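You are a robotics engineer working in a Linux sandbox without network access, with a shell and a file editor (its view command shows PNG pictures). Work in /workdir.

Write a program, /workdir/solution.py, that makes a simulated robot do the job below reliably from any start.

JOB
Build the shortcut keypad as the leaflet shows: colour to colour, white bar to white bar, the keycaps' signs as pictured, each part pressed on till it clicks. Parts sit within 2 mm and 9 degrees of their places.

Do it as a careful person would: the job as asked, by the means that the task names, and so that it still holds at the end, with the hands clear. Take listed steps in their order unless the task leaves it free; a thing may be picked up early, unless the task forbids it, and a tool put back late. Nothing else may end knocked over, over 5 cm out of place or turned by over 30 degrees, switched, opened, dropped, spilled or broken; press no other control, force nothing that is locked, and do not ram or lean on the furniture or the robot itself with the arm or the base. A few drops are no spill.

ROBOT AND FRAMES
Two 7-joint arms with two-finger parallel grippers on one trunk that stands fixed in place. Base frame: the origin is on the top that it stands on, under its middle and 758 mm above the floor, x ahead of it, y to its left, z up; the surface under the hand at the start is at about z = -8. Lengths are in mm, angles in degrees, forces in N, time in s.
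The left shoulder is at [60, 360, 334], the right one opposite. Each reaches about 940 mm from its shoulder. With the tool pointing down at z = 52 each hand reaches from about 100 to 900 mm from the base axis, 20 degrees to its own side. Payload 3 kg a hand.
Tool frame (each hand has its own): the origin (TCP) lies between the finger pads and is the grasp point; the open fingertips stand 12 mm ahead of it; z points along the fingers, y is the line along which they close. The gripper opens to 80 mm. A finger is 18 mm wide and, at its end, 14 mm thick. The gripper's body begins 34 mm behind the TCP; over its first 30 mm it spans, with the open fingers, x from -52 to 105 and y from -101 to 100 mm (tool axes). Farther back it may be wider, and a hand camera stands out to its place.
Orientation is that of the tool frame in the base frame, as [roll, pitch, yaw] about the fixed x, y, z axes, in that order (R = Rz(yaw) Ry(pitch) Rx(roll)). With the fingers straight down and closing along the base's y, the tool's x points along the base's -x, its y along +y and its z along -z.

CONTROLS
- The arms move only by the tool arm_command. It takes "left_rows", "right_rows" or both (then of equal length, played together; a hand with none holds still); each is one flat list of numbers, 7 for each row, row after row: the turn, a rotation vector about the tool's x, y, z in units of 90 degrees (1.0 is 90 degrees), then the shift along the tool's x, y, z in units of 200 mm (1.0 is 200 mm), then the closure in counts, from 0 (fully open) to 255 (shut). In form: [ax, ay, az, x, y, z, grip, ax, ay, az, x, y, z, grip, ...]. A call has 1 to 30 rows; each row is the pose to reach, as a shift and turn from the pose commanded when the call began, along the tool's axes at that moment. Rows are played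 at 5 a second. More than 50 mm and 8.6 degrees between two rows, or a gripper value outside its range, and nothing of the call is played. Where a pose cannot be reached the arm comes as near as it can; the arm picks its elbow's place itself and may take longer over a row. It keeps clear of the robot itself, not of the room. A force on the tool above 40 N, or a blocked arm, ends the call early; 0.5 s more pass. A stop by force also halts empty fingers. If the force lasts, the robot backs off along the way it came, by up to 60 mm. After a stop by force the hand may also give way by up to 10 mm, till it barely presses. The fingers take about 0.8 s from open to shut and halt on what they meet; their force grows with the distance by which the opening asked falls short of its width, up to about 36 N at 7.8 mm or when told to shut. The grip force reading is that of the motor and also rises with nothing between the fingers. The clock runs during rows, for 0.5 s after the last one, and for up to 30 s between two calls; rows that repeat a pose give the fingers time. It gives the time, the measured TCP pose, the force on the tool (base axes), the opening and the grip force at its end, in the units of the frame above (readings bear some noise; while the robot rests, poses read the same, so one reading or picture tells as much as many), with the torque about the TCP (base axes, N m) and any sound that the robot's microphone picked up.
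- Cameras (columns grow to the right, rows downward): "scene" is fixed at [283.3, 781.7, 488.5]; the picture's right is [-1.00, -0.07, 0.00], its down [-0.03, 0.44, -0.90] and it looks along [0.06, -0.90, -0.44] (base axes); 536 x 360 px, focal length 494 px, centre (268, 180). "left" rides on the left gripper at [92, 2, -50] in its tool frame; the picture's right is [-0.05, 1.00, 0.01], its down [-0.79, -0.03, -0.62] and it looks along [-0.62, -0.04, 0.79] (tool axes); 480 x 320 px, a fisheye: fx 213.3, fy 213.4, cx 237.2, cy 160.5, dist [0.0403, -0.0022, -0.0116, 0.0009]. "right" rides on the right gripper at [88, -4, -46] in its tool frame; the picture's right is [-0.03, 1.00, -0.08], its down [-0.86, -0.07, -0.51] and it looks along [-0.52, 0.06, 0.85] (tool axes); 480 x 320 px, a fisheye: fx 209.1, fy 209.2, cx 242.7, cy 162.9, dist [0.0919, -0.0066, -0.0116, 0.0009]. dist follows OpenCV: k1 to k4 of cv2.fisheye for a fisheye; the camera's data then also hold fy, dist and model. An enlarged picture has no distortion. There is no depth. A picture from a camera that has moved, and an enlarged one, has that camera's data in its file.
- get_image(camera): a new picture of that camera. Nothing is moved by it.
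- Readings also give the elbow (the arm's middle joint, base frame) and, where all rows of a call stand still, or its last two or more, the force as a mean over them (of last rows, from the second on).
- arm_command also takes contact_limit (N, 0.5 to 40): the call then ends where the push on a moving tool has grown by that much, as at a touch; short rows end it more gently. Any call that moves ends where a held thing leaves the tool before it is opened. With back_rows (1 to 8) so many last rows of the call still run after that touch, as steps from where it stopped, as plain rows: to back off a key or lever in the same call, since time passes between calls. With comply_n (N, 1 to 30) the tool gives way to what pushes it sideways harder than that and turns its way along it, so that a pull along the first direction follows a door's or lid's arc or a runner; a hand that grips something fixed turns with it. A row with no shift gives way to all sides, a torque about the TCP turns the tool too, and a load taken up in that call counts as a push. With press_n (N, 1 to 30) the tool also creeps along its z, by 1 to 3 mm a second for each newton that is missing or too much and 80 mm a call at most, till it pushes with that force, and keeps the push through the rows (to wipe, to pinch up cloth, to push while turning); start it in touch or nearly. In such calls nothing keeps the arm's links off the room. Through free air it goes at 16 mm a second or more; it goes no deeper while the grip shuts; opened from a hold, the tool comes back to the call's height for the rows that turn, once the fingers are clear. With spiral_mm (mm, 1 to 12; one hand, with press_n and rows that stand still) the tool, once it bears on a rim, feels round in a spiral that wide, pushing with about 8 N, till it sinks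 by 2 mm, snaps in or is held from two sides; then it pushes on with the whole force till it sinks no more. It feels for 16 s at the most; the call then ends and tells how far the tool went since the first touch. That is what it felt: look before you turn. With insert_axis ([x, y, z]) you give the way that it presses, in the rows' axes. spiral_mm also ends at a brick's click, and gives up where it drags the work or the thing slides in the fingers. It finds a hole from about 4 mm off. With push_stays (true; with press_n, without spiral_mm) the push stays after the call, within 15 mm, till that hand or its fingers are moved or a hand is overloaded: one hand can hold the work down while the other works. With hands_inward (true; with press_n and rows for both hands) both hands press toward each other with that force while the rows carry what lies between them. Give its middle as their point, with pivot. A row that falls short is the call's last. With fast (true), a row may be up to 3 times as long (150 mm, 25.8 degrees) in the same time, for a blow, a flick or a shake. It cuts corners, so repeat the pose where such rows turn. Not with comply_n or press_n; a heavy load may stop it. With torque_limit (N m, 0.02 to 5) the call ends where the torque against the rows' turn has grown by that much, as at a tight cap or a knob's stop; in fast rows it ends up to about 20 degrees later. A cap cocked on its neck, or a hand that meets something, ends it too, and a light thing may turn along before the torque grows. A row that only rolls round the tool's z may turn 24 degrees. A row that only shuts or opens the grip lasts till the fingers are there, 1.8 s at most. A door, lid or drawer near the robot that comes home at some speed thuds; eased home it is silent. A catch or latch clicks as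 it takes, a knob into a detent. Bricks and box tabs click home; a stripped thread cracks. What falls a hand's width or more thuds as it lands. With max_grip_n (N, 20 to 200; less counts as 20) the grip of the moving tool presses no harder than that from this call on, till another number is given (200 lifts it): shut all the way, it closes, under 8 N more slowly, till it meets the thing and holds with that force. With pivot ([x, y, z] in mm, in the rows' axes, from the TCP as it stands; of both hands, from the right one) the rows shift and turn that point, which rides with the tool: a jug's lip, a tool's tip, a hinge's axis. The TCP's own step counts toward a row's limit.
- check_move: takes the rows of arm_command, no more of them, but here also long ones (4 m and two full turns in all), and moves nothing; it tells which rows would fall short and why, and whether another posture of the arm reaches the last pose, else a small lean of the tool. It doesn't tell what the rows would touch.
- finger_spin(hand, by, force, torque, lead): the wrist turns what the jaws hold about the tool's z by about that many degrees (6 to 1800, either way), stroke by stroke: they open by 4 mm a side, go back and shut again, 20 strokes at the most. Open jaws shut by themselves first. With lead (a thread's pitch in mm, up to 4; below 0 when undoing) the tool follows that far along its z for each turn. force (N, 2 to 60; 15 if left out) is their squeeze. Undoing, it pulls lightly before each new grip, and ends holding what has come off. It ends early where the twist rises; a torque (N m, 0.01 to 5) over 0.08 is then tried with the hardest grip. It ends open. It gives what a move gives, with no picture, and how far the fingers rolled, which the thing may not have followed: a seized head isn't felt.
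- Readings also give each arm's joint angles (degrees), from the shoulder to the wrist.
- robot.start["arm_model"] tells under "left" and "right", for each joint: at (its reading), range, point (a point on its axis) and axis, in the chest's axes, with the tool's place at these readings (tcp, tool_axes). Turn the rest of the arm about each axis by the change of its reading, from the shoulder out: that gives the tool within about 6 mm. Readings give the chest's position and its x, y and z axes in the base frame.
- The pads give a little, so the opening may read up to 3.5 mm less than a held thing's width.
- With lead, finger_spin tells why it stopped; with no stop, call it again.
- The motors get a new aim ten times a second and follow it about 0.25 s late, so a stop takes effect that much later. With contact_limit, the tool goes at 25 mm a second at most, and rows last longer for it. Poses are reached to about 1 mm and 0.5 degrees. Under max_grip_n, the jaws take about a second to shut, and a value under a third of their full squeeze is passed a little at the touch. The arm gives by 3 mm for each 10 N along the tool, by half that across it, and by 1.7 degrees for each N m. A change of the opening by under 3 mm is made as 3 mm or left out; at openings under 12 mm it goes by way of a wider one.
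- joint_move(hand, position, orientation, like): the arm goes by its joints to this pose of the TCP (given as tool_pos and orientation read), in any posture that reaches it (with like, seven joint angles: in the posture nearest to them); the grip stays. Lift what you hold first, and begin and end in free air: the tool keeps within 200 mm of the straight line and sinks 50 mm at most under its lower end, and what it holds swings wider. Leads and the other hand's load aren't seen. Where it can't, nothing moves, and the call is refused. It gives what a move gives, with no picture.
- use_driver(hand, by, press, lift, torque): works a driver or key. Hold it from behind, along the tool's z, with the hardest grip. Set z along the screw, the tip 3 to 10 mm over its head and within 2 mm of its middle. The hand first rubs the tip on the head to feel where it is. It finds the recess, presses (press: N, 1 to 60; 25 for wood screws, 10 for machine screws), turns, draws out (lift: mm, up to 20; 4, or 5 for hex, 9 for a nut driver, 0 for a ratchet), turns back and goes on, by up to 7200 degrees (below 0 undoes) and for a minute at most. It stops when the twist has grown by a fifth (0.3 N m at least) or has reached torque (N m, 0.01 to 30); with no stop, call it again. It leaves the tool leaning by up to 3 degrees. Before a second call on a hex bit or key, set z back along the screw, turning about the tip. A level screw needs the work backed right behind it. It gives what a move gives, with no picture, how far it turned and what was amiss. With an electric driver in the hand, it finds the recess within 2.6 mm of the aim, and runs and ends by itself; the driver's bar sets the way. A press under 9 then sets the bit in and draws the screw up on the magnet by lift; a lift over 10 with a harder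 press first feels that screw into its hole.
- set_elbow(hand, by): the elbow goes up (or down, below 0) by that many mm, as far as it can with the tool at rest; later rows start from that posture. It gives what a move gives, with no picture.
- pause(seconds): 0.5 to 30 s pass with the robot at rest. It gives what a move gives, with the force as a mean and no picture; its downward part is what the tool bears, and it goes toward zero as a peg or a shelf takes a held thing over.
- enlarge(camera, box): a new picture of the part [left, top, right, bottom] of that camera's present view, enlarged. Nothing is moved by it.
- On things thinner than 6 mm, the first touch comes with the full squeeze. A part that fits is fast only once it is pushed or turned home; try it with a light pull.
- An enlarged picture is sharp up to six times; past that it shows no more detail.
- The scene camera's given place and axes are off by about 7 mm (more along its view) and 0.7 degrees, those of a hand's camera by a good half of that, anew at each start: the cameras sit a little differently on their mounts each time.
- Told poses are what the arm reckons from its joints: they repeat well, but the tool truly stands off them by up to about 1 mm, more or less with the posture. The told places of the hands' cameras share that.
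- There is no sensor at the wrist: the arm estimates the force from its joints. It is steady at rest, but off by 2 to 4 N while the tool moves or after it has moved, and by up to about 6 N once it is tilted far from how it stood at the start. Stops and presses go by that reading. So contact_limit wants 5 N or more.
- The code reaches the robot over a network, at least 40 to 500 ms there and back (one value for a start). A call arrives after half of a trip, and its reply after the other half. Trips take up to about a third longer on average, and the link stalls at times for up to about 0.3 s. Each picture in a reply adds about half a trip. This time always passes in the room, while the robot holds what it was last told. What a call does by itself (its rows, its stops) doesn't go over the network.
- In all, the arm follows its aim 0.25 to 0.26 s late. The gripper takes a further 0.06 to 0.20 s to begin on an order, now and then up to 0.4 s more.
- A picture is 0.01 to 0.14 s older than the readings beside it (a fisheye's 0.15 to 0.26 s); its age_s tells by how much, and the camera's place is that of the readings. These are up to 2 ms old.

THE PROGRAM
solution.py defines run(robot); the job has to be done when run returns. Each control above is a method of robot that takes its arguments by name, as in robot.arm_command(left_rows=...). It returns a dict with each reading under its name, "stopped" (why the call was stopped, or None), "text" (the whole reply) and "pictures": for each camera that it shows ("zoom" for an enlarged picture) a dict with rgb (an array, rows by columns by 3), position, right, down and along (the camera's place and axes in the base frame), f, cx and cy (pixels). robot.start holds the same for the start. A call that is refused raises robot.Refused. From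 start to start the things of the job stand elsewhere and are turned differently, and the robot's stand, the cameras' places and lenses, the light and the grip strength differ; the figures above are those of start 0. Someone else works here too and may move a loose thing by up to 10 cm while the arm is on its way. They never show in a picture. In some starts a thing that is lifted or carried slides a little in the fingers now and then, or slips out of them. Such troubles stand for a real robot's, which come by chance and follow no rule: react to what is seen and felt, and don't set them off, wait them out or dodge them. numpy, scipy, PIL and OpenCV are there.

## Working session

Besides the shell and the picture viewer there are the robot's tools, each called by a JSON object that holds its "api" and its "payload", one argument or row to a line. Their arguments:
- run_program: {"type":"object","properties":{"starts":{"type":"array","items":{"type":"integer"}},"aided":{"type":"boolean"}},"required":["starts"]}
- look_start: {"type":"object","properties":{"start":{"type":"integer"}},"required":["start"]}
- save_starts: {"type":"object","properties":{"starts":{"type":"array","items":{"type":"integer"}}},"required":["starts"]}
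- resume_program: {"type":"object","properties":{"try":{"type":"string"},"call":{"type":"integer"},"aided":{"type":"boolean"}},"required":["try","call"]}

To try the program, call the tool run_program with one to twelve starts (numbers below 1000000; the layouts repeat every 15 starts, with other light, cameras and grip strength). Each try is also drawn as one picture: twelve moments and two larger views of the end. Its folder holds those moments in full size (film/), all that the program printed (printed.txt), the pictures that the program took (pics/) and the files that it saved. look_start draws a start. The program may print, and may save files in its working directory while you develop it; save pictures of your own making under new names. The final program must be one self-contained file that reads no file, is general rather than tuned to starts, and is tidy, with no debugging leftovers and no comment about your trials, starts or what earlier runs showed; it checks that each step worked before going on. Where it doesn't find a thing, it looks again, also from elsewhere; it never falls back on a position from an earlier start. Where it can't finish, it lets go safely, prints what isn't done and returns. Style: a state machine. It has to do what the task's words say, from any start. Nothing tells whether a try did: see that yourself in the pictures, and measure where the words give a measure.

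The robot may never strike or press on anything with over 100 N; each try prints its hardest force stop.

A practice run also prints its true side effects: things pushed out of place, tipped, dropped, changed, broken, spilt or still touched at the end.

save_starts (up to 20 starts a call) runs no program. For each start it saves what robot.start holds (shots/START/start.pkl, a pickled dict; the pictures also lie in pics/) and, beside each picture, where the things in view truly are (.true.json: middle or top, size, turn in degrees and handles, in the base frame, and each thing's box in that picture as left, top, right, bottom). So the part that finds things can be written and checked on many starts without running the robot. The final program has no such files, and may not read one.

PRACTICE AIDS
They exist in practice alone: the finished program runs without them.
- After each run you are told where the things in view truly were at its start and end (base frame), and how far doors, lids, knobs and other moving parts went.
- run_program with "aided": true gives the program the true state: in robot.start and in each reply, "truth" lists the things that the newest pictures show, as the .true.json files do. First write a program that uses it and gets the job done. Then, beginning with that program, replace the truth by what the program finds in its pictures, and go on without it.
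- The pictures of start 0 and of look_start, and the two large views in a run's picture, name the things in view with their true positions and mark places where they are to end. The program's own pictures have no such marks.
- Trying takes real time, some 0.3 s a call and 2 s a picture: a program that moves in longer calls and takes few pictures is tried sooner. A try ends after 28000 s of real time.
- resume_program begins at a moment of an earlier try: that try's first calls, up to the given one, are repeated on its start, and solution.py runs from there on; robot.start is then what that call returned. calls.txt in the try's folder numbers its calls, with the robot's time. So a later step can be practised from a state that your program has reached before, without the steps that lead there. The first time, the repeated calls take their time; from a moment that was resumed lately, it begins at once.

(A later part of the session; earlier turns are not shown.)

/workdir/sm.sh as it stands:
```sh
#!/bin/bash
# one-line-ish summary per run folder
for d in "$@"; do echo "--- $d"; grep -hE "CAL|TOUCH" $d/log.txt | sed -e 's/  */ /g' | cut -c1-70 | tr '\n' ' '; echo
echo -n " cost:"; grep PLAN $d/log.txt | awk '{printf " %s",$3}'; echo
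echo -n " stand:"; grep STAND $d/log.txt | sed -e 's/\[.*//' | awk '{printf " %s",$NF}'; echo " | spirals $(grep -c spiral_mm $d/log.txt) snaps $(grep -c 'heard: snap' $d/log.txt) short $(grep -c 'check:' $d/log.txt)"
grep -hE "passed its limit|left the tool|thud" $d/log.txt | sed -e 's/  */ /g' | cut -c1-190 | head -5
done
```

{"api": "run_program", "payload": {
  "starts": [132,133,134,135,136,137,138,139,140,141,142,143]
}}

```text
start 132: the program ran to its end; ended at 1016 s after 731 calls; force stops 1, the hardest at 40 N; side effects: none; picture: runs/049_start132/film.png
truly, at the start (base frame, mm): keypad case middle [259.0, 300.0, 15.0], turned 136.0 degrees; red key switch middle [187.0, 59.0, 29.0], turned 83.0 degrees; red keycap middle [197.0, -61.0, 27.0], turned -114.0 degrees; green key switch middle [290.0, 138.0, 29.0], turned -69.0 degrees; green keycap middle [267.0, 15.0, 27.0], turned 8.0 degrees; yellow key switch middle [194.0, 122.0, 29.0], turned -11.0 degrees; yellow keycap middle [309.0, 33.0, 27.0], turned 46.0 degrees; blue key switch middle [294.0, 100.0, 29.0], turned 0.0 degrees; blue keycap middle [302.0, 69.0, 27.0], turned 99.0 degrees; orange key switch middle [245.0, 101.0, 29.0], turned 115.0 degrees; orange keycap middle [248.0, 60.0, 27.0], turned 162.0 degrees; purple key switch middle [204.0, -2.0, 29.0], turned -126.0 degrees; purple keycap middle [238.0, 134.0, 27.0], turned 139.0 degrees; volume knob middle [186.0, 92.0, 30.0], turned -166.0 degrees; volume knob middle [267.0, -42.0, 30.0], turned 1.0 degrees; display middle [321.0, -32.0, 29.0], turned 78.0 degrees
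truly, at the end (base frame, mm): keypad case middle [283.0, 288.0, 15.0], turned 127.0 degrees; red key switch middle [312.0, 244.0, 21.0], turned 127.0 degrees; red keycap middle [312.0, 244.0, 30.0], turned 127.0 degrees; green key switch middle [293.0, 269.0, 21.0], turned 127.0 degrees; green keycap middle [293.0, 269.0, 30.0], turned 127.0 degrees; yellow key switch middle [274.0, 293.0, 21.0], turned 127.0 degrees; yellow keycap middle [274.0, 293.0, 30.0], turned 127.0 degrees; blue key switch middle [344.0, 268.0, 21.0], turned 127.0 degrees; blue keycap middle [344.0, 268.0, 30.0], turned -53.0 degrees; orange key switch middle [325.0, 293.0, 21.0], turned 127.0 degrees; orange keycap middle [325.0, 293.0, 30.0], turned 37.0 degrees; purple key switch middle [307.0, 318.0, 21.0], turned 127.0 degrees; purple keycap middle [307.0, 318.0, 30.0], turned 37.0 degrees; volume knob middle [229.0, 311.0, 29.0], turned -128.0 degrees; volume knob middle [274.0, 345.0, 29.0], turned 98.0 degrees; display middle [261.0, 245.0, 20.0], turned 127.0 degrees
[731] The keypad is built.
['calibrate', 'find_case', 'survey', 'push:display', 'push:yellow switch', 'find_case', 'set_down:green switch', 'push:green switch', 'push:knob'] pics 165 real 1002

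start 133: the program ran to its end; ended at 1087 s after 621 calls; force stops 1, the hardest at 105 N; side effects: none; picture: runs/049_start133/film.png
truly, at the start (base frame, mm): keypad case middle [325.0, 126.0, 10.0], turned 5.0 degrees; red key switch middle [324.0, -64.0, 25.0], turned 121.0 degrees; red keycap middle [263.0, -1.0, 23.0], turned 163.0 degrees; green key switch middle [211.0, -117.0, 25.0], turned -33.0 degrees; green keycap middle [274.0, -81.0, 23.0], turned 42.0 degrees; yellow key switch middle [334.0, -14.0, 25.0], turned 24.0 degrees; yellow keycap middle [261.0, -42.0, 23.0], turned 167.0 degrees; blue key switch middle [216.0, -63.0, 25.0], turned -107.0 degrees; blue keycap middle [223.0, -20.0, 23.0], turned -133.0 degrees; orange key switch middle [313.0, -105.0, 25.0], turned 43.0 degrees; orange keycap middle [266.0, -116.0, 23.0], turned 68.0 degrees; purple key switch middle [209.0, 18.0, 25.0], turned 178.0 degrees; purple keycap middle [331.0, 21.0, 23.0], turned 21.0 degrees; volume knob middle [210.0, -153.0, 25.0], turned -170.0 degrees; volume knob middle [279.0, -160.0, 25.0], turned -137.0 degrees; display middle [340.0, -146.0, 25.0], turned 92.0 degrees
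truly, at the end (base frame, mm): keypad case middle [324.0, 128.0, 10.0], turned 5.0 degrees; red key switch middle [271.0, 127.0, 16.0], turned 5.0 degrees; red keycap middle [263.0, -1.0, 23.0], turned 163.0 degrees; green key switch middle [303.0, 130.0, 16.0], turned 5.0 degrees; green keycap middle [303.0, 130.0, 26.0], turned 4.0 degrees; yellow keycap middle [334.0, 132.0, 26.0], turned -175.0 degrees; blue key switch middle [275.0, 86.0, 16.0], turned 5.0 degrees; blue keycap middle [223.0, -20.0, 23.0], turned -133.0 degrees; orange key switch middle [306.0, 89.0, 16.0], turned 4.0 degrees; orange keycap middle [266.0, -116.0, 23.0], turned 68.0 degrees; purple key switch middle [337.0, 91.0, 16.0], turned 5.0 degrees; purple keycap middle [331.0, 21.0, 23.0], turned 21.0 degrees; volume knob middle [210.0, -153.0, 25.0], turned -170.0 degrees; volume knob middle [279.0, -160.0, 25.0], turned -137.0 degrees; display middle [299.0, 170.0, 15.0], turned 5.0 degrees; keypad leaflet middle [515.0, -45.0, 131.0], turned -102.0 degrees
[349] Setback in approach: the red keycap is not where it was
[377] Setback in approach: the red keycap is not where it was
[398] Setback in approach: the red keycap is not where it was
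[621] Not fitted: red keycap, purple keycap, orange keycap, blue keycap, knob, knob
['calibrate', 'survey', 'survey', 'survey', 'survey', 'survey', 'survey', 'survey', 'survey', 'survey', 'survey', 'survey'] pics 271 real 1350

start 134: the program ran to its end; ended at 941 s after 642 calls; force stops 0; side effects: none; picture: runs/049_start134/film.png
truly, at the start (base frame, mm): keypad case middle [187.0, 101.0, 11.0], turned -95.0 degrees; red key switch middle [200.0, -109.0, 26.0], turned 106.0 degrees; red keycap middle [293.0, -72.0, 24.0], turned 115.0 degrees; green key switch middle [182.0, -79.0, 26.0], turned -54.0 degrees; green keycap middle [244.0, -127.0, 24.0], turned -102.0 degrees; yellow key switch middle [192.0, -26.0, 26.0], turned 83.0 degrees; yellow keycap middle [286.0, -173.0, 24.0], turned -53.0 degrees; blue key switch middle [256.0, -81.0, 26.0], turned 135.0 degrees; blue keycap middle [298.0, -129.0, 24.0], turned 145.0 degrees; orange key switch middle [239.0, -46.0, 26.0], turned 5.0 degrees; orange keycap middle [312.0, -30.0, 24.0], turned -32.0 degrees; purple key switch middle [162.0, -175.0, 26.0], turned -89.0 degrees; purple keycap middle [229.0, -157.0, 24.0], turned 93.0 degrees; volume knob middle [153.0, -216.0, 27.0], turned 120.0 degrees; volume knob middle [203.0, -230.0, 27.0], turned -64.0 degrees; display middle [280.0, -220.0, 26.0], turned 84.0 degrees
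truly, at the end (base frame, mm): keypad case middle [187.0, 103.0, 11.0], turned -94.0 degrees; red key switch middle [194.0, 156.0, 18.0], turned -94.0 degrees; red keycap middle [194.0, 156.0, 27.0], turned 175.0 degrees; green key switch middle [192.0, 124.0, 18.0], turned -95.0 degrees; green keycap middle [192.0, 124.0, 27.0], turned -94.0 degrees; yellow key switch middle [190.0, 93.0, 18.0], turned -94.0 degrees; yellow keycap middle [190.0, 93.0, 27.0], turned 86.0 degrees; blue key switch middle [153.0, 159.0, 18.0], turned -94.0 degrees; blue keycap middle [153.0, 159.0, 27.0], turned -92.0 degrees; orange key switch middle [151.0, 127.0, 18.0], turned -94.0 degrees; orange keycap middle [151.0, 127.0, 27.0], turned 86.0 degrees; purple key switch middle [149.0, 96.0, 18.0], turned -94.0 degrees; purple keycap middle [149.0, 96.0, 27.0], turned 176.0 degrees; volume knob middle [155.0, 53.0, 25.0], turned 116.0 degrees; volume knob middle [212.0, 49.0, 25.0], turned -37.0 degrees; display middle [232.0, 121.0, 16.0], turned -94.0 degrees
[642] The keypad is built.
['calibrate', 'survey', 'calibrate'] pics 154 real 899

start 135: the program ran to its end; ended at 811 s after 638 calls; force stops 0; side effects: none; picture: runs/049_start135/film.png
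truly, at the start (base frame, mm): keypad case middle [241.0, 143.0, 8.0], turned -107.0 degrees; red key switch middle [150.0, -74.0, 23.0], turned -109.0 degrees; red keycap middle [281.0, -14.0, 21.0], turned -119.0 degrees; green key switch middle [193.0, -131.0, 23.0], turned 162.0 degrees; green keycap middle [155.0, -26.0, 21.0], turned -110.0 degrees; yellow key switch middle [260.0, -55.0, 23.0], turned 73.0 degrees; yellow keycap middle [202.0, -90.0, 21.0], turned -6.0 degrees; blue key switch middle [132.0, -131.0, 23.0], turned 36.0 degrees; blue keycap middle [236.0, -111.0, 21.0], turned -83.0 degrees; orange key switch middle [168.0, 9.0, 23.0], turned 7.0 degrees; orange keycap middle [206.0, -48.0, 21.0], turned -53.0 degrees; purple key switch middle [223.0, -13.0, 23.0], turned 19.0 degrees; purple keycap middle [251.0, -152.0, 21.0], turned -170.0 degrees; volume knob middle [132.0, -166.0, 23.0], turned 83.0 degrees; volume knob middle [176.0, -199.0, 23.0], turned -13.0 degrees; display middle [242.0, -206.0, 22.0], turned 84.0 degrees
truly, at the end (base frame, mm): keypad case middle [240.0, 142.0, 8.0], turned -107.0 degrees; red keycap middle [259.0, 192.0, 24.0], turned -107.0 degrees; green keycap middle [250.0, 162.0, 24.0], turned -107.0 degrees; yellow keycap middle [241.0, 132.0, 24.0], turned 73.0 degrees; blue keycap middle [220.0, 203.0, 24.0], turned -106.0 degrees; orange keycap middle [211.0, 173.0, 24.0], turned -17.0 degrees; purple keycap middle [202.0, 144.0, 24.0], turned -107.0 degrees; volume knob middle [253.0, 84.0, 22.0], turned 96.0 degrees; volume knob middle [199.0, 100.0, 22.0], turned -1.0 degrees; display middle [289.0, 150.0, 13.0], turned -106.0 degrees; keypad parts board middle [195.0, -103.0, 6.0], turned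 -103.0 degrees; keypad leaflet middle [568.0, -15.0, 118.0], turned -109.0 degrees; laptop lid middle [394.0, 395.0, 7.0], turned to -0.0 degrees (shut 0.0, open 110.0); laptop middle [394.0, 395.0, -2.0], turned -100.0 degrees
truly, parts that move: laptop lid turns from 0 (shut) to 110 (open) degrees: -0 at the start, -0 to -0 on the way, -0 at the end
[638] The keypad is built.
['calibrate', 'survey', 'calibrate', 'push:knob'] pics 151 real 789

start 136: the program ran to its end; ended at 821 s after 689 calls; force stops 0; side effects: none; picture: runs/049_start136/film.png
truly, at the start (base frame, mm): keypad case middle [321.0, -156.0, 6.0], turned 20.0 degrees; red key switch middle [341.0, -360.0, 21.0], turned 16.0 degrees; red keycap middle [396.0, -362.0, 19.0], turned -97.0 degrees; green key switch middle [354.0, -411.0, 21.0], turned -8.0 degrees; green keycap middle [343.0, -321.0, 19.0], turned 154.0 degrees; yellow key switch middle [385.0, -315.0, 21.0], turned 143.0 degrees; yellow keycap middle [332.0, -452.0, 19.0], turned 9.0 degrees; blue key switch middle [415.0, -388.0, 21.0], turned 40.0 degrees; blue keycap middle [432.0, -417.0, 19.0], turned 1.0 degrees; orange key switch middle [382.0, -431.0, 21.0], turned 39.0 degrees; orange keycap middle [289.0, -376.0, 19.0], turned -13.0 degrees; purple key switch middle [285.0, -345.0, 21.0], turned 8.0 degrees; purple keycap middle [319.0, -399.0, 19.0], turned -16.0 degrees; volume knob middle [316.0, -510.0, 21.0], turned 77.0 degrees; volume knob middle [394.0, -488.0, 21.0], turned 37.0 degrees; display middle [432.0, -472.0, 21.0], turned 107.0 degrees
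truly, at the end (base frame, mm): keypad case middle [354.0, -212.0, 6.0], turned 24.0 degrees; red key switch middle [305.0, -230.0, 13.0], turned 24.0 degrees; red keycap middle [305.0, -230.0, 22.0], turned 24.0 degrees; green key switch middle [333.0, -217.0, 13.0], turned 25.0 degrees; green keycap middle [333.0, -217.0, 22.0], turned 24.0 degrees; yellow key switch middle [361.0, -205.0, 13.0], turned 24.0 degrees; yellow keycap middle [361.0, -205.0, 22.0], turned 24.0 degrees; blue key switch middle [322.0, -267.0, 13.0], turned 24.0 degrees; blue keycap middle [322.0, -267.0, 22.0], turned -155.0 degrees; orange key switch middle [350.0, -254.0, 13.0], turned 24.0 degrees; orange keycap middle [350.0, -254.0, 22.0], turned -66.0 degrees; purple key switch middle [378.0, -241.0, 13.0], turned 24.0 degrees; purple keycap middle [378.0, -241.0, 22.0], turned 24.0 degrees; volume knob middle [389.0, -165.0, 20.0], turned 101.0 degrees; volume knob middle [412.0, -216.0, 20.0], turned 33.0 degrees; display middle [317.0, -181.0, 11.0], turned 24.0 degrees
[54] Setback in calibrate: the case was seen from too few sides
[552] Setback in carry: stopped in row 9 (right hand): the arm was blocked (arm near the robot's body); the commanded pose is now the measured one
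[689] The keypad is built.
['calibrate', 'find_case', 'calibrate', 'survey', 'calibrate', 'set_down:blue switch', 'set_down:orange keycap'] pics 166 real 795

start 137: the program ran to its end; ended at 723 s after 630 calls; force stops 0; side effects: none; picture: runs/049_start137/film.png
truly, at the start (base frame, mm): keypad case middle [318.0, 139.0, 8.0], turned 113.0 degrees; red key switch middle [266.0, -127.0, 23.0], turned 80.0 degrees; red keycap middle [347.0, -78.0, 21.0], turned -24.0 degrees; green key switch middle [348.0, -38.0, 23.0], turned 23.0 degrees; green keycap middle [240.0, -27.0, 21.0], turned 101.0 degrees; yellow key switch middle [285.0, 1.0, 23.0], turned 1.0 degrees; yellow keycap middle [288.0, -159.0, 21.0], turned -82.0 degrees; blue key switch middle [241.0, 18.0, 23.0], turned 83.0 degrees; blue keycap middle [250.0, -71.0, 21.0], turned 130.0 degrees; orange key switch middle [348.0, 5.0, 23.0], turned -41.0 degrees; orange keycap middle [230.0, -124.0, 21.0], turned -90.0 degrees; purple key switch middle [285.0, -50.0, 23.0], turned -157.0 degrees; purple keycap middle [297.0, -94.0, 21.0], turned 147.0 degrees; volume knob middle [325.0, -134.0, 23.0], turned -12.0 degrees; volume knob middle [231.0, -160.0, 23.0], turned -87.0 degrees; display middle [333.0, -177.0, 22.0], turned 86.0 degrees
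truly, at the end (base frame, mm): keypad case middle [316.0, 143.0, 8.0], turned 113.0 degrees; red keycap middle [333.0, 94.0, 24.0], turned -67.0 degrees; green key switch middle [321.0, 122.0, 14.0], turned 114.0 degrees; green keycap middle [321.0, 122.0, 24.0], turned 114.0 degrees; yellow keycap middle [309.0, 150.0, 24.0], turned -66.0 degrees; blue keycap middle [369.0, 110.0, 24.0], turned 113.0 degrees; orange key switch middle [357.0, 138.0, 14.0], turned 113.0 degrees; orange keycap middle [357.0, 138.0, 24.0], turned -67.0 degrees; purple keycap middle [345.0, 166.0, 24.0], turned -157.0 degrees; volume knob middle [270.0, 177.0, 22.0], turned -19.0 degrees; volume knob middle [320.0, 199.0, 22.0], turned 57.0 degrees; display middle [285.0, 107.0, 13.0], turned 114.0 degrees; keypad leaflet middle [588.0, 61.0, 118.0], turned -90.0 degrees; keypad parts board middle [286.0, -89.0, 7.0], turned -94.0 degrees; eraser middle [580.0, 351.0, 3.0], turned -91.0 degrees
[391] Setback in carry: stopped in row 8 (left hand): the held thing left the tool; the commanded pose is now the measured one
[409] Setback in grip: the fingers missed the red keycap
[630] The keypad is built.
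['calibrate', 'survey', 'push:orange switch', 'survey', 'survey', 'set_down:red keycap'] pics 157 real 738

start 138: the program ran to its end; ended at 1059 s after 745 calls; force stops 0; side effects: none; picture: runs/049_start138/film.png
truly, at the start (base frame, mm): keypad case middle [260.0, -185.0, 9.0], turned 100.0 degrees; red key switch middle [308.0, -315.0, 24.0], turned 5.0 degrees; red keycap middle [418.0, -397.0, 22.0], turned -143.0 degrees; green key switch middle [371.0, -310.0, 24.0], turned 130.0 degrees; green keycap middle [451.0, -412.0, 22.0], turned -77.0 degrees; yellow key switch middle [335.0, -412.0, 24.0], turned -157.0 degrees; yellow keycap middle [430.0, -291.0, 22.0], turned 135.0 degrees; blue key switch middle [325.0, -371.0, 24.0], turned -46.0 degrees; blue keycap middle [386.0, -432.0, 22.0], turned 132.0 degrees; orange key switch middle [332.0, -442.0, 24.0], turned 86.0 degrees; orange keycap middle [370.0, -344.0, 22.0], turned 88.0 degrees; purple key switch middle [434.0, -343.0, 24.0], turned -159.0 degrees; purple keycap middle [379.0, -376.0, 22.0], turned 100.0 degrees; volume knob middle [339.0, -476.0, 24.0], turned -39.0 degrees; volume knob middle [405.0, -480.0, 24.0], turned -166.0 degrees; display middle [447.0, -469.0, 23.0], turned 100.0 degrees
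truly, at the end (base frame, mm): keypad case middle [259.0, -184.0, 9.0], turned 99.0 degrees; red key switch middle [264.0, -237.0, 15.0], turned 99.0 degrees; red keycap middle [264.0, -237.0, 25.0], turned 9.0 degrees; green key switch middle [259.0, -206.0, 15.0], turned 99.0 degrees; green keycap middle [259.0, -206.0, 25.0], turned 99.0 degrees; yellow key switch middle [254.0, -175.0, 15.0], turned 99.0 degrees; yellow keycap middle [254.0, -175.0, 25.0], turned -81.0 degrees; blue key switch middle [304.0, -230.0, 15.0], turned 99.0 degrees; blue keycap middle [304.0, -230.0, 25.0], turned 99.0 degrees; orange key switch middle [299.0, -199.0, 15.0], turned 99.0 degrees; orange keycap middle [299.0, -199.0, 25.0], turned 99.0 degrees; purple key switch middle [294.0, -169.0, 15.0], turned 99.0 degrees; purple keycap middle [294.0, -169.0, 25.0], turned 99.0 degrees; volume knob middle [278.0, -129.0, 23.0], turned 29.0 degrees; volume knob middle [222.0, -138.0, 23.0], turned -96.0 degrees; display middle [220.0, -212.0, 14.0], turned 100.0 degrees
[745] The keypad is built.
['calibrate', 'survey', 'set_down:display', 'calibrate', 'set_down:purple switch', 'set_down:green keycap', 'push:knob'] pics 158 real 951

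start 139: the program ran to its end; ended at 663 s after 579 calls; force stops 0; side effects: none; picture: runs/049_start139/film.png
truly, at the start (base frame, mm): keypad case middle [246.0, 77.0, 16.0], turned -30.0 degrees; red key switch middle [337.0, -120.0, 30.0], turned 122.0 degrees; red keycap middle [229.0, -126.0, 28.0], turned -67.0 degrees; green key switch middle [242.0, -164.0, 30.0], turned -176.0 degrees; green keycap middle [241.0, -203.0, 28.0], turned -124.0 degrees; yellow key switch middle [279.0, -119.0, 30.0], turned -158.0 degrees; yellow keycap middle [322.0, -154.0, 28.0], turned 65.0 degrees; blue key switch middle [322.0, -210.0, 30.0], turned -85.0 degrees; blue keycap middle [269.0, -72.0, 28.0], turned 61.0 degrees; orange key switch middle [336.0, -86.0, 30.0], turned 22.0 degrees; orange keycap middle [273.0, -157.0, 28.0], turned -115.0 degrees; purple key switch middle [274.0, -213.0, 30.0], turned 179.0 degrees; purple keycap middle [226.0, -74.0, 28.0], turned -91.0 degrees; volume knob middle [218.0, -259.0, 31.0], turned 32.0 degrees; volume knob middle [301.0, -244.0, 31.0], turned 48.0 degrees; display middle [346.0, -249.0, 30.0], turned 92.0 degrees
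truly, at the end (base frame, mm): keypad case middle [247.0, 78.0, 16.0], turned -30.0 degrees; red keycap middle [204.0, 107.0, 31.0], turned -120.0 degrees; green keycap middle [231.0, 92.0, 31.0], turned -30.0 degrees; yellow keycap middle [257.0, 77.0, 31.0], turned -30.0 degrees; blue keycap middle [184.0, 73.0, 31.0], turned -30.0 degrees; orange keycap middle [210.0, 57.0, 31.0], turned -30.0 degrees; purple keycap middle [237.0, 42.0, 31.0], turned -30.0 degrees; volume knob middle [277.0, 29.0, 30.0], turned 61.0 degrees; volume knob middle [305.0, 77.0, 30.0], turned 108.0 degrees; display middle [250.0, 126.0, 21.0], turned -31.0 degrees; keypad parts board middle [286.0, -165.0, 14.0], turned -95.0 degrees; keypad leaflet middle [528.0, -71.0, 135.0], turned -95.0 degrees
[579] The keypad is built.
['calibrate', 'survey'] pics 147 real 702

start 140: the program ran to its end; ended at 875 s after 706 calls; force stops 0; side effects: none; picture: runs/049_start140/film.png
truly, at the start (base frame, mm): keypad case middle [258.0, 177.0, 14.0], turned -107.0 degrees; red key switch middle [238.0, -47.0, 29.0], turned 45.0 degrees; red keycap middle [341.0, -20.0, 27.0], turned 15.0 degrees; green key switch middle [244.0, -79.0, 29.0], turned 34.0 degrees; green keycap middle [310.0, -42.0, 27.0], turned -118.0 degrees; yellow key switch middle [311.0, 5.0, 29.0], turned 115.0 degrees; yellow keycap middle [350.0, -102.0, 27.0], turned -172.0 degrees; blue key switch middle [271.0, 63.0, 29.0], turned 57.0 degrees; blue keycap middle [297.0, -94.0, 27.0], turned -96.0 degrees; orange key switch middle [321.0, 41.0, 29.0], turned -139.0 degrees; orange keycap middle [347.0, -69.0, 27.0], turned 94.0 degrees; purple key switch middle [247.0, 0.0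, 29.0], turned 152.0 degrees; purple keycap middle [370.0, 26.0, 27.0], turned 126.0 degrees; volume knob middle [227.0, -144.0, 29.0], turned 171.0 degrees; volume knob middle [286.0, -136.0, 29.0], turned -16.0 degrees; display middle [318.0, -156.0, 29.0], turned 76.0 degrees
truly, at the end (base frame, mm): keypad case middle [342.0, 192.0, 14.0], turned -103.0 degrees; red keycap middle [357.0, 243.0, 30.0], turned -13.0 degrees; green keycap middle [351.0, 212.0, 30.0], turned -103.0 degrees; yellow key switch middle [344.0, 182.0, 20.0], turned -103.0 degrees; yellow keycap middle [344.0, 182.0, 30.0], turned 77.0 degrees; blue key switch middle [317.0, 252.0, 20.0], turned -103.0 degrees; blue keycap middle [317.0, 252.0, 30.0], turned -102.0 degrees; orange key switch middle [310.0, 221.0, 20.0], turned -103.0 degrees; orange keycap middle [310.0, 221.0, 30.0], turned 80.0 degrees; purple keycap middle [303.0, 191.0, 30.0], turned -102.0 degrees; volume knob middle [359.0, 135.0, 28.0], turned 98.0 degrees; volume knob middle [304.0, 147.0, 28.0], turned 62.0 degrees; display middle [390.0, 203.0, 19.0], turned -103.0 degrees; keypad leaflet middle [558.0, 64.0, 121.0], turned -86.0 degrees; keypad parts board middle [295.0, -51.0, 12.0], turned -101.0 degrees; laptop lid middle [348.0, 485.0, 13.0], turned to -0.0 degrees (shut 0.0, open 110.0)
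truly, parts that move: laptop lid turns from 0 (shut) to 110 (open) degrees: -0 at the start, -0 to -0 on the way, -0 at the end
[70] Setback in touch: the case's top was not felt
[706] The keypad is built.
['calibrate', 'find_case', 'survey', 'push:display', 'push:blue switch', 'push:red keycap', 'push:knob'] pics 164 real 881

start 141: the program ran to its end; ended at 661 s after 554 calls; force stops 0; side effects: none; picture: runs/049_start141/film.png
truly, at the start (base frame, mm): keypad case middle [278.0, 112.0, 10.0], turned -169.0 degrees; red key switch middle [207.0, -164.0, 24.0], turned 147.0 degrees; red keycap middle [289.0, -127.0, 22.0], turned 156.0 degrees; green key switch middle [238.0, -135.0, 24.0], turned -64.0 degrees; green keycap middle [264.0, -181.0, 22.0], turned 44.0 degrees; yellow key switch middle [204.0, -96.0, 24.0], turned 79.0 degrees; yellow keycap middle [312.0, -205.0, 22.0], turned 29.0 degrees; blue key switch middle [258.0, -93.0, 24.0], turned 157.0 degrees; blue keycap middle [306.0, -171.0, 22.0], turned -61.0 degrees; orange key switch middle [207.0, -223.0, 24.0], turned 145.0 degrees; orange keycap middle [263.0, -227.0, 22.0], turned 95.0 degrees; purple key switch middle [202.0, -132.0, 24.0], turned 29.0 degrees; purple keycap middle [288.0, -73.0, 22.0], turned 102.0 degrees; volume knob middle [201.0, -257.0, 24.0], turned -30.0 degrees; volume knob middle [269.0, -259.0, 24.0], turned -159.0 degrees; display middle [319.0, -252.0, 24.0], turned 104.0 degrees
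truly, at the end (base frame, mm): keypad case middle [278.0, 114.0, 10.0], turned -169.0 degrees; red keycap middle [328.0, 120.0, 25.0], turned -79.0 degrees; green keycap middle [299.0, 114.0, 25.0], turned -170.0 degrees; yellow keycap middle [269.0, 109.0, 25.0], turned 10.0 degrees; blue keycap middle [321.0, 158.0, 25.0], turned 11.0 degrees; orange keycap middle [291.0, 153.0, 25.0], turned -169.0 degrees; purple keycap middle [262.0, 147.0, 25.0], turned 101.0 degrees; volume knob middle [234.0, 77.0, 23.0], turned 11.0 degrees; volume knob middle [224.0, 130.0, 23.0], turned -148.0 degrees; display middle [306.0, 77.0, 15.0], turned -169.0 degrees; keypad leaflet middle [520.0, -28.0, 125.0], turned -91.0 degrees; keypad parts board middle [254.0, -174.0, 8.0], turned -91.0 degrees; laptop lid middle [313.0, 381.0, 10.0], turned to -0.0 degrees (shut 0.0, open 110.0); laptop middle [313.0, 381.0, 0.0], turned -87.0 degrees
truly, parts that move: laptop lid turns from 0 (shut) to 110 (open) degrees: -0 at the start, -0 to -0 on the way, -0 at the end
[554] The keypad is built.
['calibrate', 'survey', 'set_down:orange switch'] pics 148 real 681

start 142: the program ran to its end; ended at 635 s after 563 calls; force stops 0; side effects: none; picture: runs/049_start142/film.png
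truly, at the start (base frame, mm): keypad case middle [237.0, 97.0, 14.0], turned -164.0 degrees; red key switch middle [325.0, -141.0, 29.0], turned 19.0 degrees; red keycap middle [306.0, -51.0, 27.0], turned -160.0 degrees; green key switch middle [187.0, -86.0, 29.0], turned 179.0 degrees; green keycap middle [267.0, -27.0, 27.0], turned 56.0 degrees; yellow key switch middle [271.0, -149.0, 29.0], turned 28.0 degrees; yellow keycap middle [238.0, -58.0, 27.0], turned 161.0 degrees; blue key switch middle [219.0, -169.0, 29.0], turned 103.0 degrees; blue keycap middle [198.0, -127.0, 27.0], turned 10.0 degrees; orange key switch middle [295.0, -106.0, 29.0], turned 35.0 degrees; orange keycap middle [175.0, -25.0, 27.0], turned 11.0 degrees; purple key switch middle [230.0, -23.0, 29.0], turned 45.0 degrees; purple keycap middle [255.0, -118.0, 27.0], turned -92.0 degrees; volume knob middle [215.0, -208.0, 29.0], turned -33.0 degrees; volume knob middle [262.0, -191.0, 29.0], turned -165.0 degrees; display middle [307.0, -188.0, 28.0], turned 104.0 degrees
truly, at the end (base frame, mm): keypad case middle [237.0, 97.0, 14.0], turned -164.0 degrees; red key switch middle [287.0, 108.0, 20.0], turned -164.0 degrees; red keycap middle [287.0, 108.0, 30.0], turned -74.0 degrees; green keycap middle [258.0, 99.0, 30.0], turned -164.0 degrees; yellow keycap middle [229.0, 90.0, 30.0], turned -164.0 degrees; blue keycap middle [276.0, 146.0, 30.0], turned -164.0 degrees; orange keycap middle [247.0, 138.0, 30.0], turned -74.0 degrees; purple keycap middle [217.0, 129.0, 30.0], turned -74.0 degrees; volume knob middle [181.0, 108.0, 28.0], turned -17.0 degrees; volume knob middle [196.0, 55.0, 28.0], turned -148.0 degrees; display middle [269.0, 61.0, 19.0], turned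 -163.0 degrees; keypad leaflet middle [515.0, 50.0, 137.0], turned -83.0 degrees; keypad parts board middle [249.0, -113.0, 13.0], turned -78.0 degrees
[563] The keypad is built.
['calibrate', 'survey'] pics 144 real 686

start 143: the program ran to its end; ended at 658 s after 579 calls; force stops 0; side effects: none; picture: runs/049_start143/film.png
truly, at the start (base frame, mm): keypad case middle [333.0, 96.0, 8.0], turned 19.0 degrees; red key switch middle [216.0, -218.0, 23.0], turned -14.0 degrees; red keycap middle [315.0, -116.0, 21.0], turned -61.0 degrees; green key switch middle [247.0, -200.0, 23.0], turned 131.0 degrees; green keycap middle [220.0, -168.0, 21.0], turned 148.0 degrees; yellow key switch middle [278.0, -130.0, 23.0], turned -50.0 degrees; yellow keycap middle [255.0, -245.0, 21.0], turned 22.0 degrees; blue key switch middle [245.0, -49.0, 23.0], turned 166.0 degrees; blue keycap middle [318.0, -155.0, 21.0], turned -47.0 degrees; orange key switch middle [265.0, -97.0, 23.0], turned -34.0 degrees; orange keycap middle [237.0, -80.0, 21.0], turned 86.0 degrees; purple key switch middle [311.0, -76.0, 23.0], turned 21.0 degrees; purple keycap middle [224.0, -133.0, 21.0], turned -41.0 degrees; volume knob middle [356.0, -82.0, 23.0], turned -59.0 degrees; volume knob middle [329.0, -196.0, 23.0], turned -121.0 degrees; display middle [305.0, -244.0, 23.0], turned 76.0 degrees
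truly, at the end (base frame, mm): keypad case middle [333.0, 96.0, 8.0], turned 19.0 degrees; red keycap middle [283.0, 84.0, 24.0], turned -162.0 degrees; green keycap middle [312.0, 93.0, 24.0], turned 18.0 degrees; yellow key switch middle [340.0, 103.0, 14.0], turned 19.0 degrees; yellow keycap middle [340.0, 103.0, 24.0], turned -162.0 degrees; blue keycap middle [296.0, 46.0, 24.0], turned -161.0 degrees; orange keycap middle [325.0, 56.0, 24.0], turned 109.0 degrees; purple key switch middle [353.0, 66.0, 14.0], turned 19.0 degrees; purple keycap middle [353.0, 66.0, 24.0], turned 22.0 degrees; volume knob middle [371.0, 139.0, 22.0], turned -71.0 degrees; volume knob middle [388.0, 87.0, 22.0], turned -132.0 degrees; display middle [300.0, 130.0, 13.0], turned 19.0 degrees; keypad leaflet middle [524.0, -60.0, 133.0], turned -102.0 degrees; keypad parts board middle [274.0, -149.0, 7.0], turned -104.0 degrees; laptop lid middle [403.0, 392.0, 8.0], turned to -0.0 degrees (shut 0.0, open 110.0); laptop middle [403.0, 392.0, -1.0], turned -99.0 degrees
truly, parts that move: laptop lid turns from 0 (shut) to 110 (open) degrees: -0 at the start, -0 to -0 on the way, -0 at the end
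[579] The keypad is built.
['calibrate', 'survey', 'push:purple keycap', 'push:knob'] pics 148 real 704
```

```bash
cd /workdir && cp -r src src_049 && ls && wc -l src/*.py && ./sm.sh runs/049_start133 && grep -n -i "force" runs/049_start133/log.txt | grep -i stop | head -20
```

```text
__pycache__
ba.py
br.sh
cal13.npy
cal13.pkl
dev.py
e.py
exp1.py
exp2.py
k1.py
ld.py
lg.sh
lib0.py
m1.py
m2.py
meas.py
meas_case.py
mk.sh
mont.py
off.py
pics
pm.py
rect.py
rp.py
runs
shots
sm.sh
solution.py
solution_040.py
src
src_023
src_031
src_036
src_041
src_043
src_045
src_047
src_048
src_049
start0
sub.py
survey.py
t1.py
t10.py
t11.py
t12.py
t13.py
t14.py
t15.py
t16.py
t17.py
t18.py
t19.py
t2.py
t20.py
t21.py
t22.py
t23.py
t24.py
t25.py
t26.py
t27.py
t28.py
t29.py
t3.py
t30.py
t31.py
t32.py
t33.py
t34.py
t35.py
t36.py
t37.py
t38.py
t39.py
t4.py
t40.py
t41.py
t42.py
t43.py
t44.py
t45.py
t46.py
t47.py
t48.py
t49.py
t5.py
t50.py
t51.py
t52.py
t6.py
t7.py
t8.py
t9.py
tab.py
v
views13.pkl
x1.py
x2.py
x3.py
x4.py
x5.py
x6.py
x7.py
x8.py
    84 src/a_geom.py
    91 src/b_shape.py
   136 src/c_kit.py
   223 src/d_fit.py
   112 src/e_spot.py
   270 src/f_arm.py
   287 src/g_bench.py
   251 src/h_plan.py
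   538 src/i_job.py
  1992 total
--- runs/049_start133
 CAL 6 [-5.32 -1.45 -0.9 ][-0.1 -0.1 -0.3] 1.0156080520125716 13.49185  TOUCH 0.91 14.4 
 cost: 1.7 0.5 0.6 1.3 0.0 1.7 0.3 0.0 0.0 0.0 1.0 9.9
 stand: -0.17 -0.17 0.09 -0.09 0.03 0.0 0.06 0.13 0.15 | spirals 0 snaps 9 short 0
 #101 3r [301.2, 168.3, 28.7] F [0.9, -1.1, -0.2] gap 40.0 ['heard: snap', 'stopped in row 3 (left hand): the force on the tool passed its limit at 105 N (the readings are from after the'] 
169:      #101 3r  [301.2, 168.3, 28.7] F [0.9, -1.1, -0.2] gap 40.0 ['heard: snap', 'stopped in row 3 (left hand): the force on the tool passed its limit at 105 N (the readings are from after the'] 
```

```bash
cd /workdir && cat src/a_geom.py src/b_shape.py src/c_kit.py
```

```text
import itertools
from collections import namedtuple
from contextlib import suppress

import cv2
import numpy as np
from numpy.lib.stride_tricks import sliding_window_view
from scipy.ndimage import gaussian_filter1d
from scipy.optimize import least_squares, linear_sum_assignment
from scipy.spatial import ConvexHull, cKDTree
from scipy.spatial.transform import Rotation


# ---------------------------------------------------------------- geometry

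inv = np.linalg.inv
norm = np.linalg.norm


def unit(v):
    v = np.asarray(v, float)
    return v / np.maximum(np.linalg.norm(v, axis=-1, keepdims=True), 1e-9)


def wrap(angle, period=360.0):
    return (angle + period / 2) % period - period / 2


def frame(shift=(0, 0, 0), turn=(0, 0, 0)):
    """A 4 x 4 pose from a shift (mm) and a rotation vector (degrees)."""
    pose = np.eye(4)
    pose[:3, :3] = cv2.Rodrigues(np.radians(np.asarray(turn, float)))[0]
    pose[:3, 3] = shift
    return pose


def upright(position, yaw):
    return frame(position, (0, 0, yaw))


def scaled(size):
    return np.diag([size, size, size, 1.0])


def apply(pose, points):
    return np.asarray(points, float) @ pose[:3, :3].T + pose[:3, 3]


def turn_of(pose):
    return Rotation.from_matrix(pose[:3, :3]).as_rotvec(degrees=True)


def yaw_of(pose):
    return np.degrees(np.arctan2(pose[1, 0] - pose[0, 1], pose[0, 0] + pose[1, 1]))


def tilt_of(pose):
    return np.degrees(np.arccos(np.clip(pose[2, 2], -1, 1)))


def bearing(v):
    return np.degrees(np.arctan2(v[1], v[0]))


def raised(pose, by):
    return frame((0, 0, by)) @ pose


def at_height(pose, z):
    return raised(pose, z - pose[2, 3])


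def spun(pose, yaw):
    return pose @ upright((0, 0, 0), yaw)


def alike(first, second, distance, angle):
    step = inv(first) @ second
    return norm(step[:3, 3]) <= distance and np.trace(step[:3, :3]) >= 1 + 2 * np.cos(np.radians(angle))


def around(point, radius):
    return point + radius * np.vstack([np.eye(3), -np.eye(3)])


# ---------------------------------------------------------------- edge models

PAINT = {"red": (190, 52, 48), "green": (55, 160, 75), "yellow": (210, 170, 42),
         "blue": (45, 90, 200), "orange": (215, 103, 47), "purple": (118, 68, 180),
         "white": (235, 235, 235), "dark": (68, 68, 70), "black": (30, 30, 32)}
CHROMA = unit([[2, -1, -1], [0, 1, -1]]).T.astype(np.float32)


def chroma_of(colour):
    return 0.8 * np.log(np.add(PAINT[colour], 20.0)) @ CHROMA


def contrasts(inside, outside="dark"):
    """Directions, in log colour, of the step into a paint from another: in plain light and under glare."""
    step = np.log(np.add(PAINT[inside], 20.0) / np.add(PAINT[outside], 20.0))
    hue = step - step.mean()
    return unit([step if inside in ("white", "black") else hue, hue if norm(hue) > 0.1 else step])


def oblong(width, depth, z, x=0.0, y=0.0):
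    return np.array([[x + a * width / 2, y + b * depth / 2, z]
                     for a, b in ((-1, -1), (1, -1), (1, 1), (-1, 1))])


def disc(radius, z, x=0.0, y=0.0, sides=32):
    a = np.arange(sides) * 2 * np.pi / sides
    return np.c_[x + radius * np.cos(a), y + radius * np.sin(a), np.full(sides, z)]


def flanks(corners):
    """Points on the walls under a top with these corners."""
    rim = np.vstack(np.linspace(corners, np.roll(corners, 1, 0), 40))
    return np.vstack([rim - (0, 0, depth) for depth in (0, 8, 16)])


def cross(span, stroke, z):
    arm = np.array([[stroke, -stroke, 0], [span, -stroke, 0], [span, stroke, 0]]) / 2
    return np.vstack([apply(upright((0, 0, z), a), arm) for a in (0, 90, 180, 270)])


class Shape:
    """Points along a thing's edges, spacing mm apart (in x, y and z), and the convex solids that can hide edges."""

    def __init__(self, spacing):
        self.spacing = spacing
        self.tints = [None]
        self.solids = []
        self.corners = np.zeros((0, 3))
        self.table = np.zeros((0, 18))

    def edge(self, a, b, inward, faces, tint, rounding=0.0, crease=True):
        if tint not in self.tints:
            self.tints.append(tint)
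        a, b = np.asarray(a, float), np.asarray(b, float)
        count = max(1, int(norm((b - a) / self.spacing)))
        rest = np.r_[unit(b - a), unit(inward), faces[0], faces[1], self.tints.index(tint), rounding, crease]
        rows = [np.r_[a + (b - a) * (k + 1) / (count + 1), rest] for k in range(count)]
        self.table = np.vstack([self.table, rows])

    def mark(self, corners, tint=None):
        """A flat marking; its corners run anticlockwise as seen from outside."""
        following = np.roll(corners, -1, axis=0)
        face = unit(np.cross(corners, following).sum(0))
        for a, b in zip(corners, following):
            self.edge(a, b, np.cross(face, b - a), (face, face), tint)

    def solid(self, rings, tint=None, rounding=0.0, creases=False, edges=True):
        """A convex body through level rings of corners, lowest first."""
        corners = np.vstack(rings)
        self.corners = np.vstack([self.corners, corners])
        walls = np.unique(ConvexHull(corners).equations.round(5), axis=0)
        self.solids.append(walls)
        if not edges:
            return
        middle, n = corners.mean(0), len(rings[0])
        faces = [unit(np.cross(np.roll(low, -1, axis=0) - low, high - low)) for low, high in zip(rings, rings[1:])]
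        faces = [np.tile([0, 0, -1.0], (n, 1))] + faces + [np.tile([0, 0, 1.0], (n, 1))]
        for k, ring in enumerate(rings):
            for i in range(n):
                a, b = ring[i], ring[(i + 1) % n]
                self.edge(a, b, middle - a, (faces[k][i], faces[k + 1][i]), tint, rounding, creases)
                if k:
                    self.edge(rings[k - 1][i], a, middle - a, (faces[k][i - 1], faces[k][i]),
                              tint, rounding, creases and n == 4)

    def plug(self, rings):
        """A dark body under a part; it lies in shadow, and so has no edges, unless it is seen from below."""
        self.solid(rings, edges=False)
        for ring in rings:
            self.mark(ring[::-1])


# ---------------------------------------------------------------- the kit
# Sizes are nominal (mm); the kit's true size is measured. The case's frame lies in its printed marks, on the
# green socket, with x toward the knobs. A part's frame lies in its foot and is parallel to it once the part sits.

SOCKETS = {"yellow": (31.0, 0.0), "green": (0.0, 0.0), "red": (-31.0, 0.0),
           "purple": (31.0, -40.68), "orange": (0.0, -40.68), "blue": (-31.0, -40.68)}
SLOT = (0.0, 39.6)
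SHAFTS = ((72.66, 25.18), (72.66, -31.01))
FLOORS = (3.6, -0.3, -20.3, 10.1)  # the parts' board, the case's top, the desk, a seated switch's top
TIPPED = 8
LYING_TILTS = {"display": (39, 90, 180), "switch": (77, 90, 136), "keycap": (98.5, 180), "knob": (88,)}
LEANING_TILTS = (20, 42, 64, 115, 160)
MARKS = oblong(92, 114, 0, 0, 1)
CASE_TOP = oblong(144.9, 119.6, -0.3, 21.4, -4.09)
CASE_WALLS = np.vstack([flanks(CASE_TOP), *(disc(3, 12, *xy, 8) for xy in SHAFTS)])
BOARD_TOP = oblong(230.7, 163.7, 0)
BOARD_WALLS = flanks(BOARD_TOP - (0, 0, 1.5))


def board_shape():
    shape = Shape(5.0)
    shape.solid([BOARD_TOP - (0, 0, 24), BOARD_TOP], edges=False)
    shape.mark(BOARD_TOP)
    return shape


def case_shape():
    shape = Shape(3.1)
    for colour, (x, y) in SOCKETS.items():
        shape.mark(oblong(22.75, 22.75, 0, x, y), (colour, "dark"))
        shape.mark(oblong(17.93, 17.93, 0, x, y), ("dark", colour))
        shape.mark(oblong(8.8, 2.8, 0, x, y + 14.05), ("white", "dark"))
    shape.mark(oblong(15.6, 2.8, 0, 0, 52.79), ("white", "dark"))
    shape.solid([CASE_TOP - (0, 0, 20), CASE_TOP], edges=False)
    for x, y in SHAFTS:
        shape.solid([disc(3.2, z, x, y, 8) for z in (-0.3, 12.56)], edges=False)
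    return shape


def switch_shape(colour):
    shape = Shape(1.37)
    shape.solid([oblong(15.19, 15.19, 4.7), oblong(15.19, 15.19, 9.71), oblong(11.95, 11.95, 11.29)], (colour,))
    shape.solid([oblong(5.88, 5.88, 11.29), oblong(5.88, 5.88, 14.26), oblong(4.44, 4.44, 14.94)], creases=True)
    shape.plug([oblong(11.6, 11.6, 0), oblong(13.59, 13.59, 1.2), oblong(13.59, 13.59, 4.7)])
    shape.mark(oblong(11.95, 11.95, 11.29))
    shape.mark(cross(3.81, 0.91, 15.1), ("black", colour))
    shape.mark(oblong(8.76, 2.4, 11.45, 0, 4.64), ("white", colour))
    shape.mark(apply(frame((0, 7.7, 7.42), (-90, 0, 0)), oblong(8.9, 3.55, 0)), ("white", colour))
    return shape


def cap_shape(colour):
    shape, z = Shape(1.27), 11.11
    shape.solid([oblong(15.36, 15.36, 0.44), oblong(12.47, 12.47, 10.02)], (colour,), 1.0)
    signs = {"red": [oblong(5.89, 5.89, z)], "green": [np.array([[-2.17, -2.99, z], [2.81, 0, z], [-2.17, 2.99, z]])],
             "yellow": [oblong(2.07, 6.34, z, x) for x in (-1.93, 1.93)], "blue": [oblong(7.82, 2.0, z)],
             "orange": [cross(7.85, 2.04, z)], "purple": [disc(3.22, z, sides=20)]}
    for sign in signs[colour]:
        shape.mark(sign, ("white", colour))
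    shape.mark(oblong(6.2, 6.2, 0.2)[::-1])
    return shape


def knob_shape():
    shape = Shape(1.5)
    shape.solid([disc(10.2, 0), disc(10.2, 14.71), disc(9.37, 15.52)], creases=True)
    shape.mark(disc(3.05, 0, sides=16)[::-1], ("black", "dark"))
    return shape


def display_shape():
    shape = Shape((2.5, 1.25, 1.07))
    shape.solid([oblong(39.63, 18.44, z) for z in (6.68, 13.93)], None, 0.44, True)
    shape.plug([oblong(21.0, 3.6, 0), oblong(23.0, 5.6, 1.2), oblong(23.0, 5.6, 6.3)])
    shape.mark(oblong(34.88, 12.16, 14.87, 0, -1.66))
    shape.spacing = 1.37
    shape.mark(oblong(15.56, 2.8, 14.93, 0, 7.05), ("white", "dark"))
    return shape


def finger_shape(gap):
    shape = Shape(1.0)
    for side in (-1, 1):
        pad = [oblong(20, 15, z, 0, side * (gap / 2 + 7)) for z in (12.5, -6)]
        shape.solid(pad, edges=False)
        shape.solid([pad[1], oblong(26, 24, -36, 0, side * (gap / 2 + 30))], edges=False)
    return shape


class Thing:
    """Something with an edge model; pose is where it was last seen, found whether that still holds."""

    def __init__(self, name, shape):
        self.name, self.shape = name, shape
        self.extent = np.ptp(shape.corners, axis=0)
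        self.middle = shape.corners.min(0) + self.extent / 2
        self.pose = None
        self.found = self.round = False


class Part(Thing):
    """seat: its foot's place in the case's frame; period: the turn after which it looks the same;
    hold: the fingertips' height over its foot; tip: how far past its middle a leaning pad's lower corner lies;
    travel: how far it goes in from the first possible touch; entry: how far, once it is surely past the rim."""

    def __init__(self, kind, colour, shape, seat, period, hold, tip, travel):
        super().__init__(f"{colour} {kind}" if colour else kind, shape)
        self.kind, self.colour = kind, colour
        self.seat, self.period, self.hold, self.tip = np.array(seat), period, hold, tip
        self.travel, self.entry = travel, 0.88 * travel - 0.8
        self.round = period < 90
        self.seated = False
        girth = norm(shape.corners[:, :2], axis=1)
        self.waist = shape.corners[girth > girth.max() - 0.1].mean(0)
        self.expected = None
        self.lying, self.leaning = self.attitudes(LYING_TILTS[kind]), self.attitudes(LEANING_TILTS)

    def attitudes(self, tilts):
        """The ways in which the part can be turned at these tilts."""
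        return [upright((0, 0, 0), yaw) @ spun(frame(turn=(tilt, 0, 0)), roll) for tilt in tilts
                for roll in range(0, self.period if tilt < 180 else 1, 90) for yaw in range(0, 360, 12)]

    @property
    def tipped(self):
        return tilt_of(self.pose) > TIPPED


def leaflet_steps():
    """The parts in the leaflet's order: display, switches and keycaps row by row, knobs."""
    periods = {"green": 360, "yellow": 180, "blue": 180}
    return ([Part("display", None, display_shape(), (*SLOT, -6.1), 360, 7.6, 7.5, 5.8)]
            + [Part("switch", c, switch_shape(c), (*xy, -4.9), 360, 6.4, 5, 4.6) for c, xy in SOCKETS.items()]
            + [Part("keycap", c, cap_shape(c), (*xy, 6.8), periods.get(c, 90), 1.2, 0.8, 3.5) for c, xy in SOCKETS.items()]
            + [Part("knob", None, knob_shape(), (*xy, 2.45), 30, 7.0, 8.8, 10.3) for xy in SHAFTS])
```

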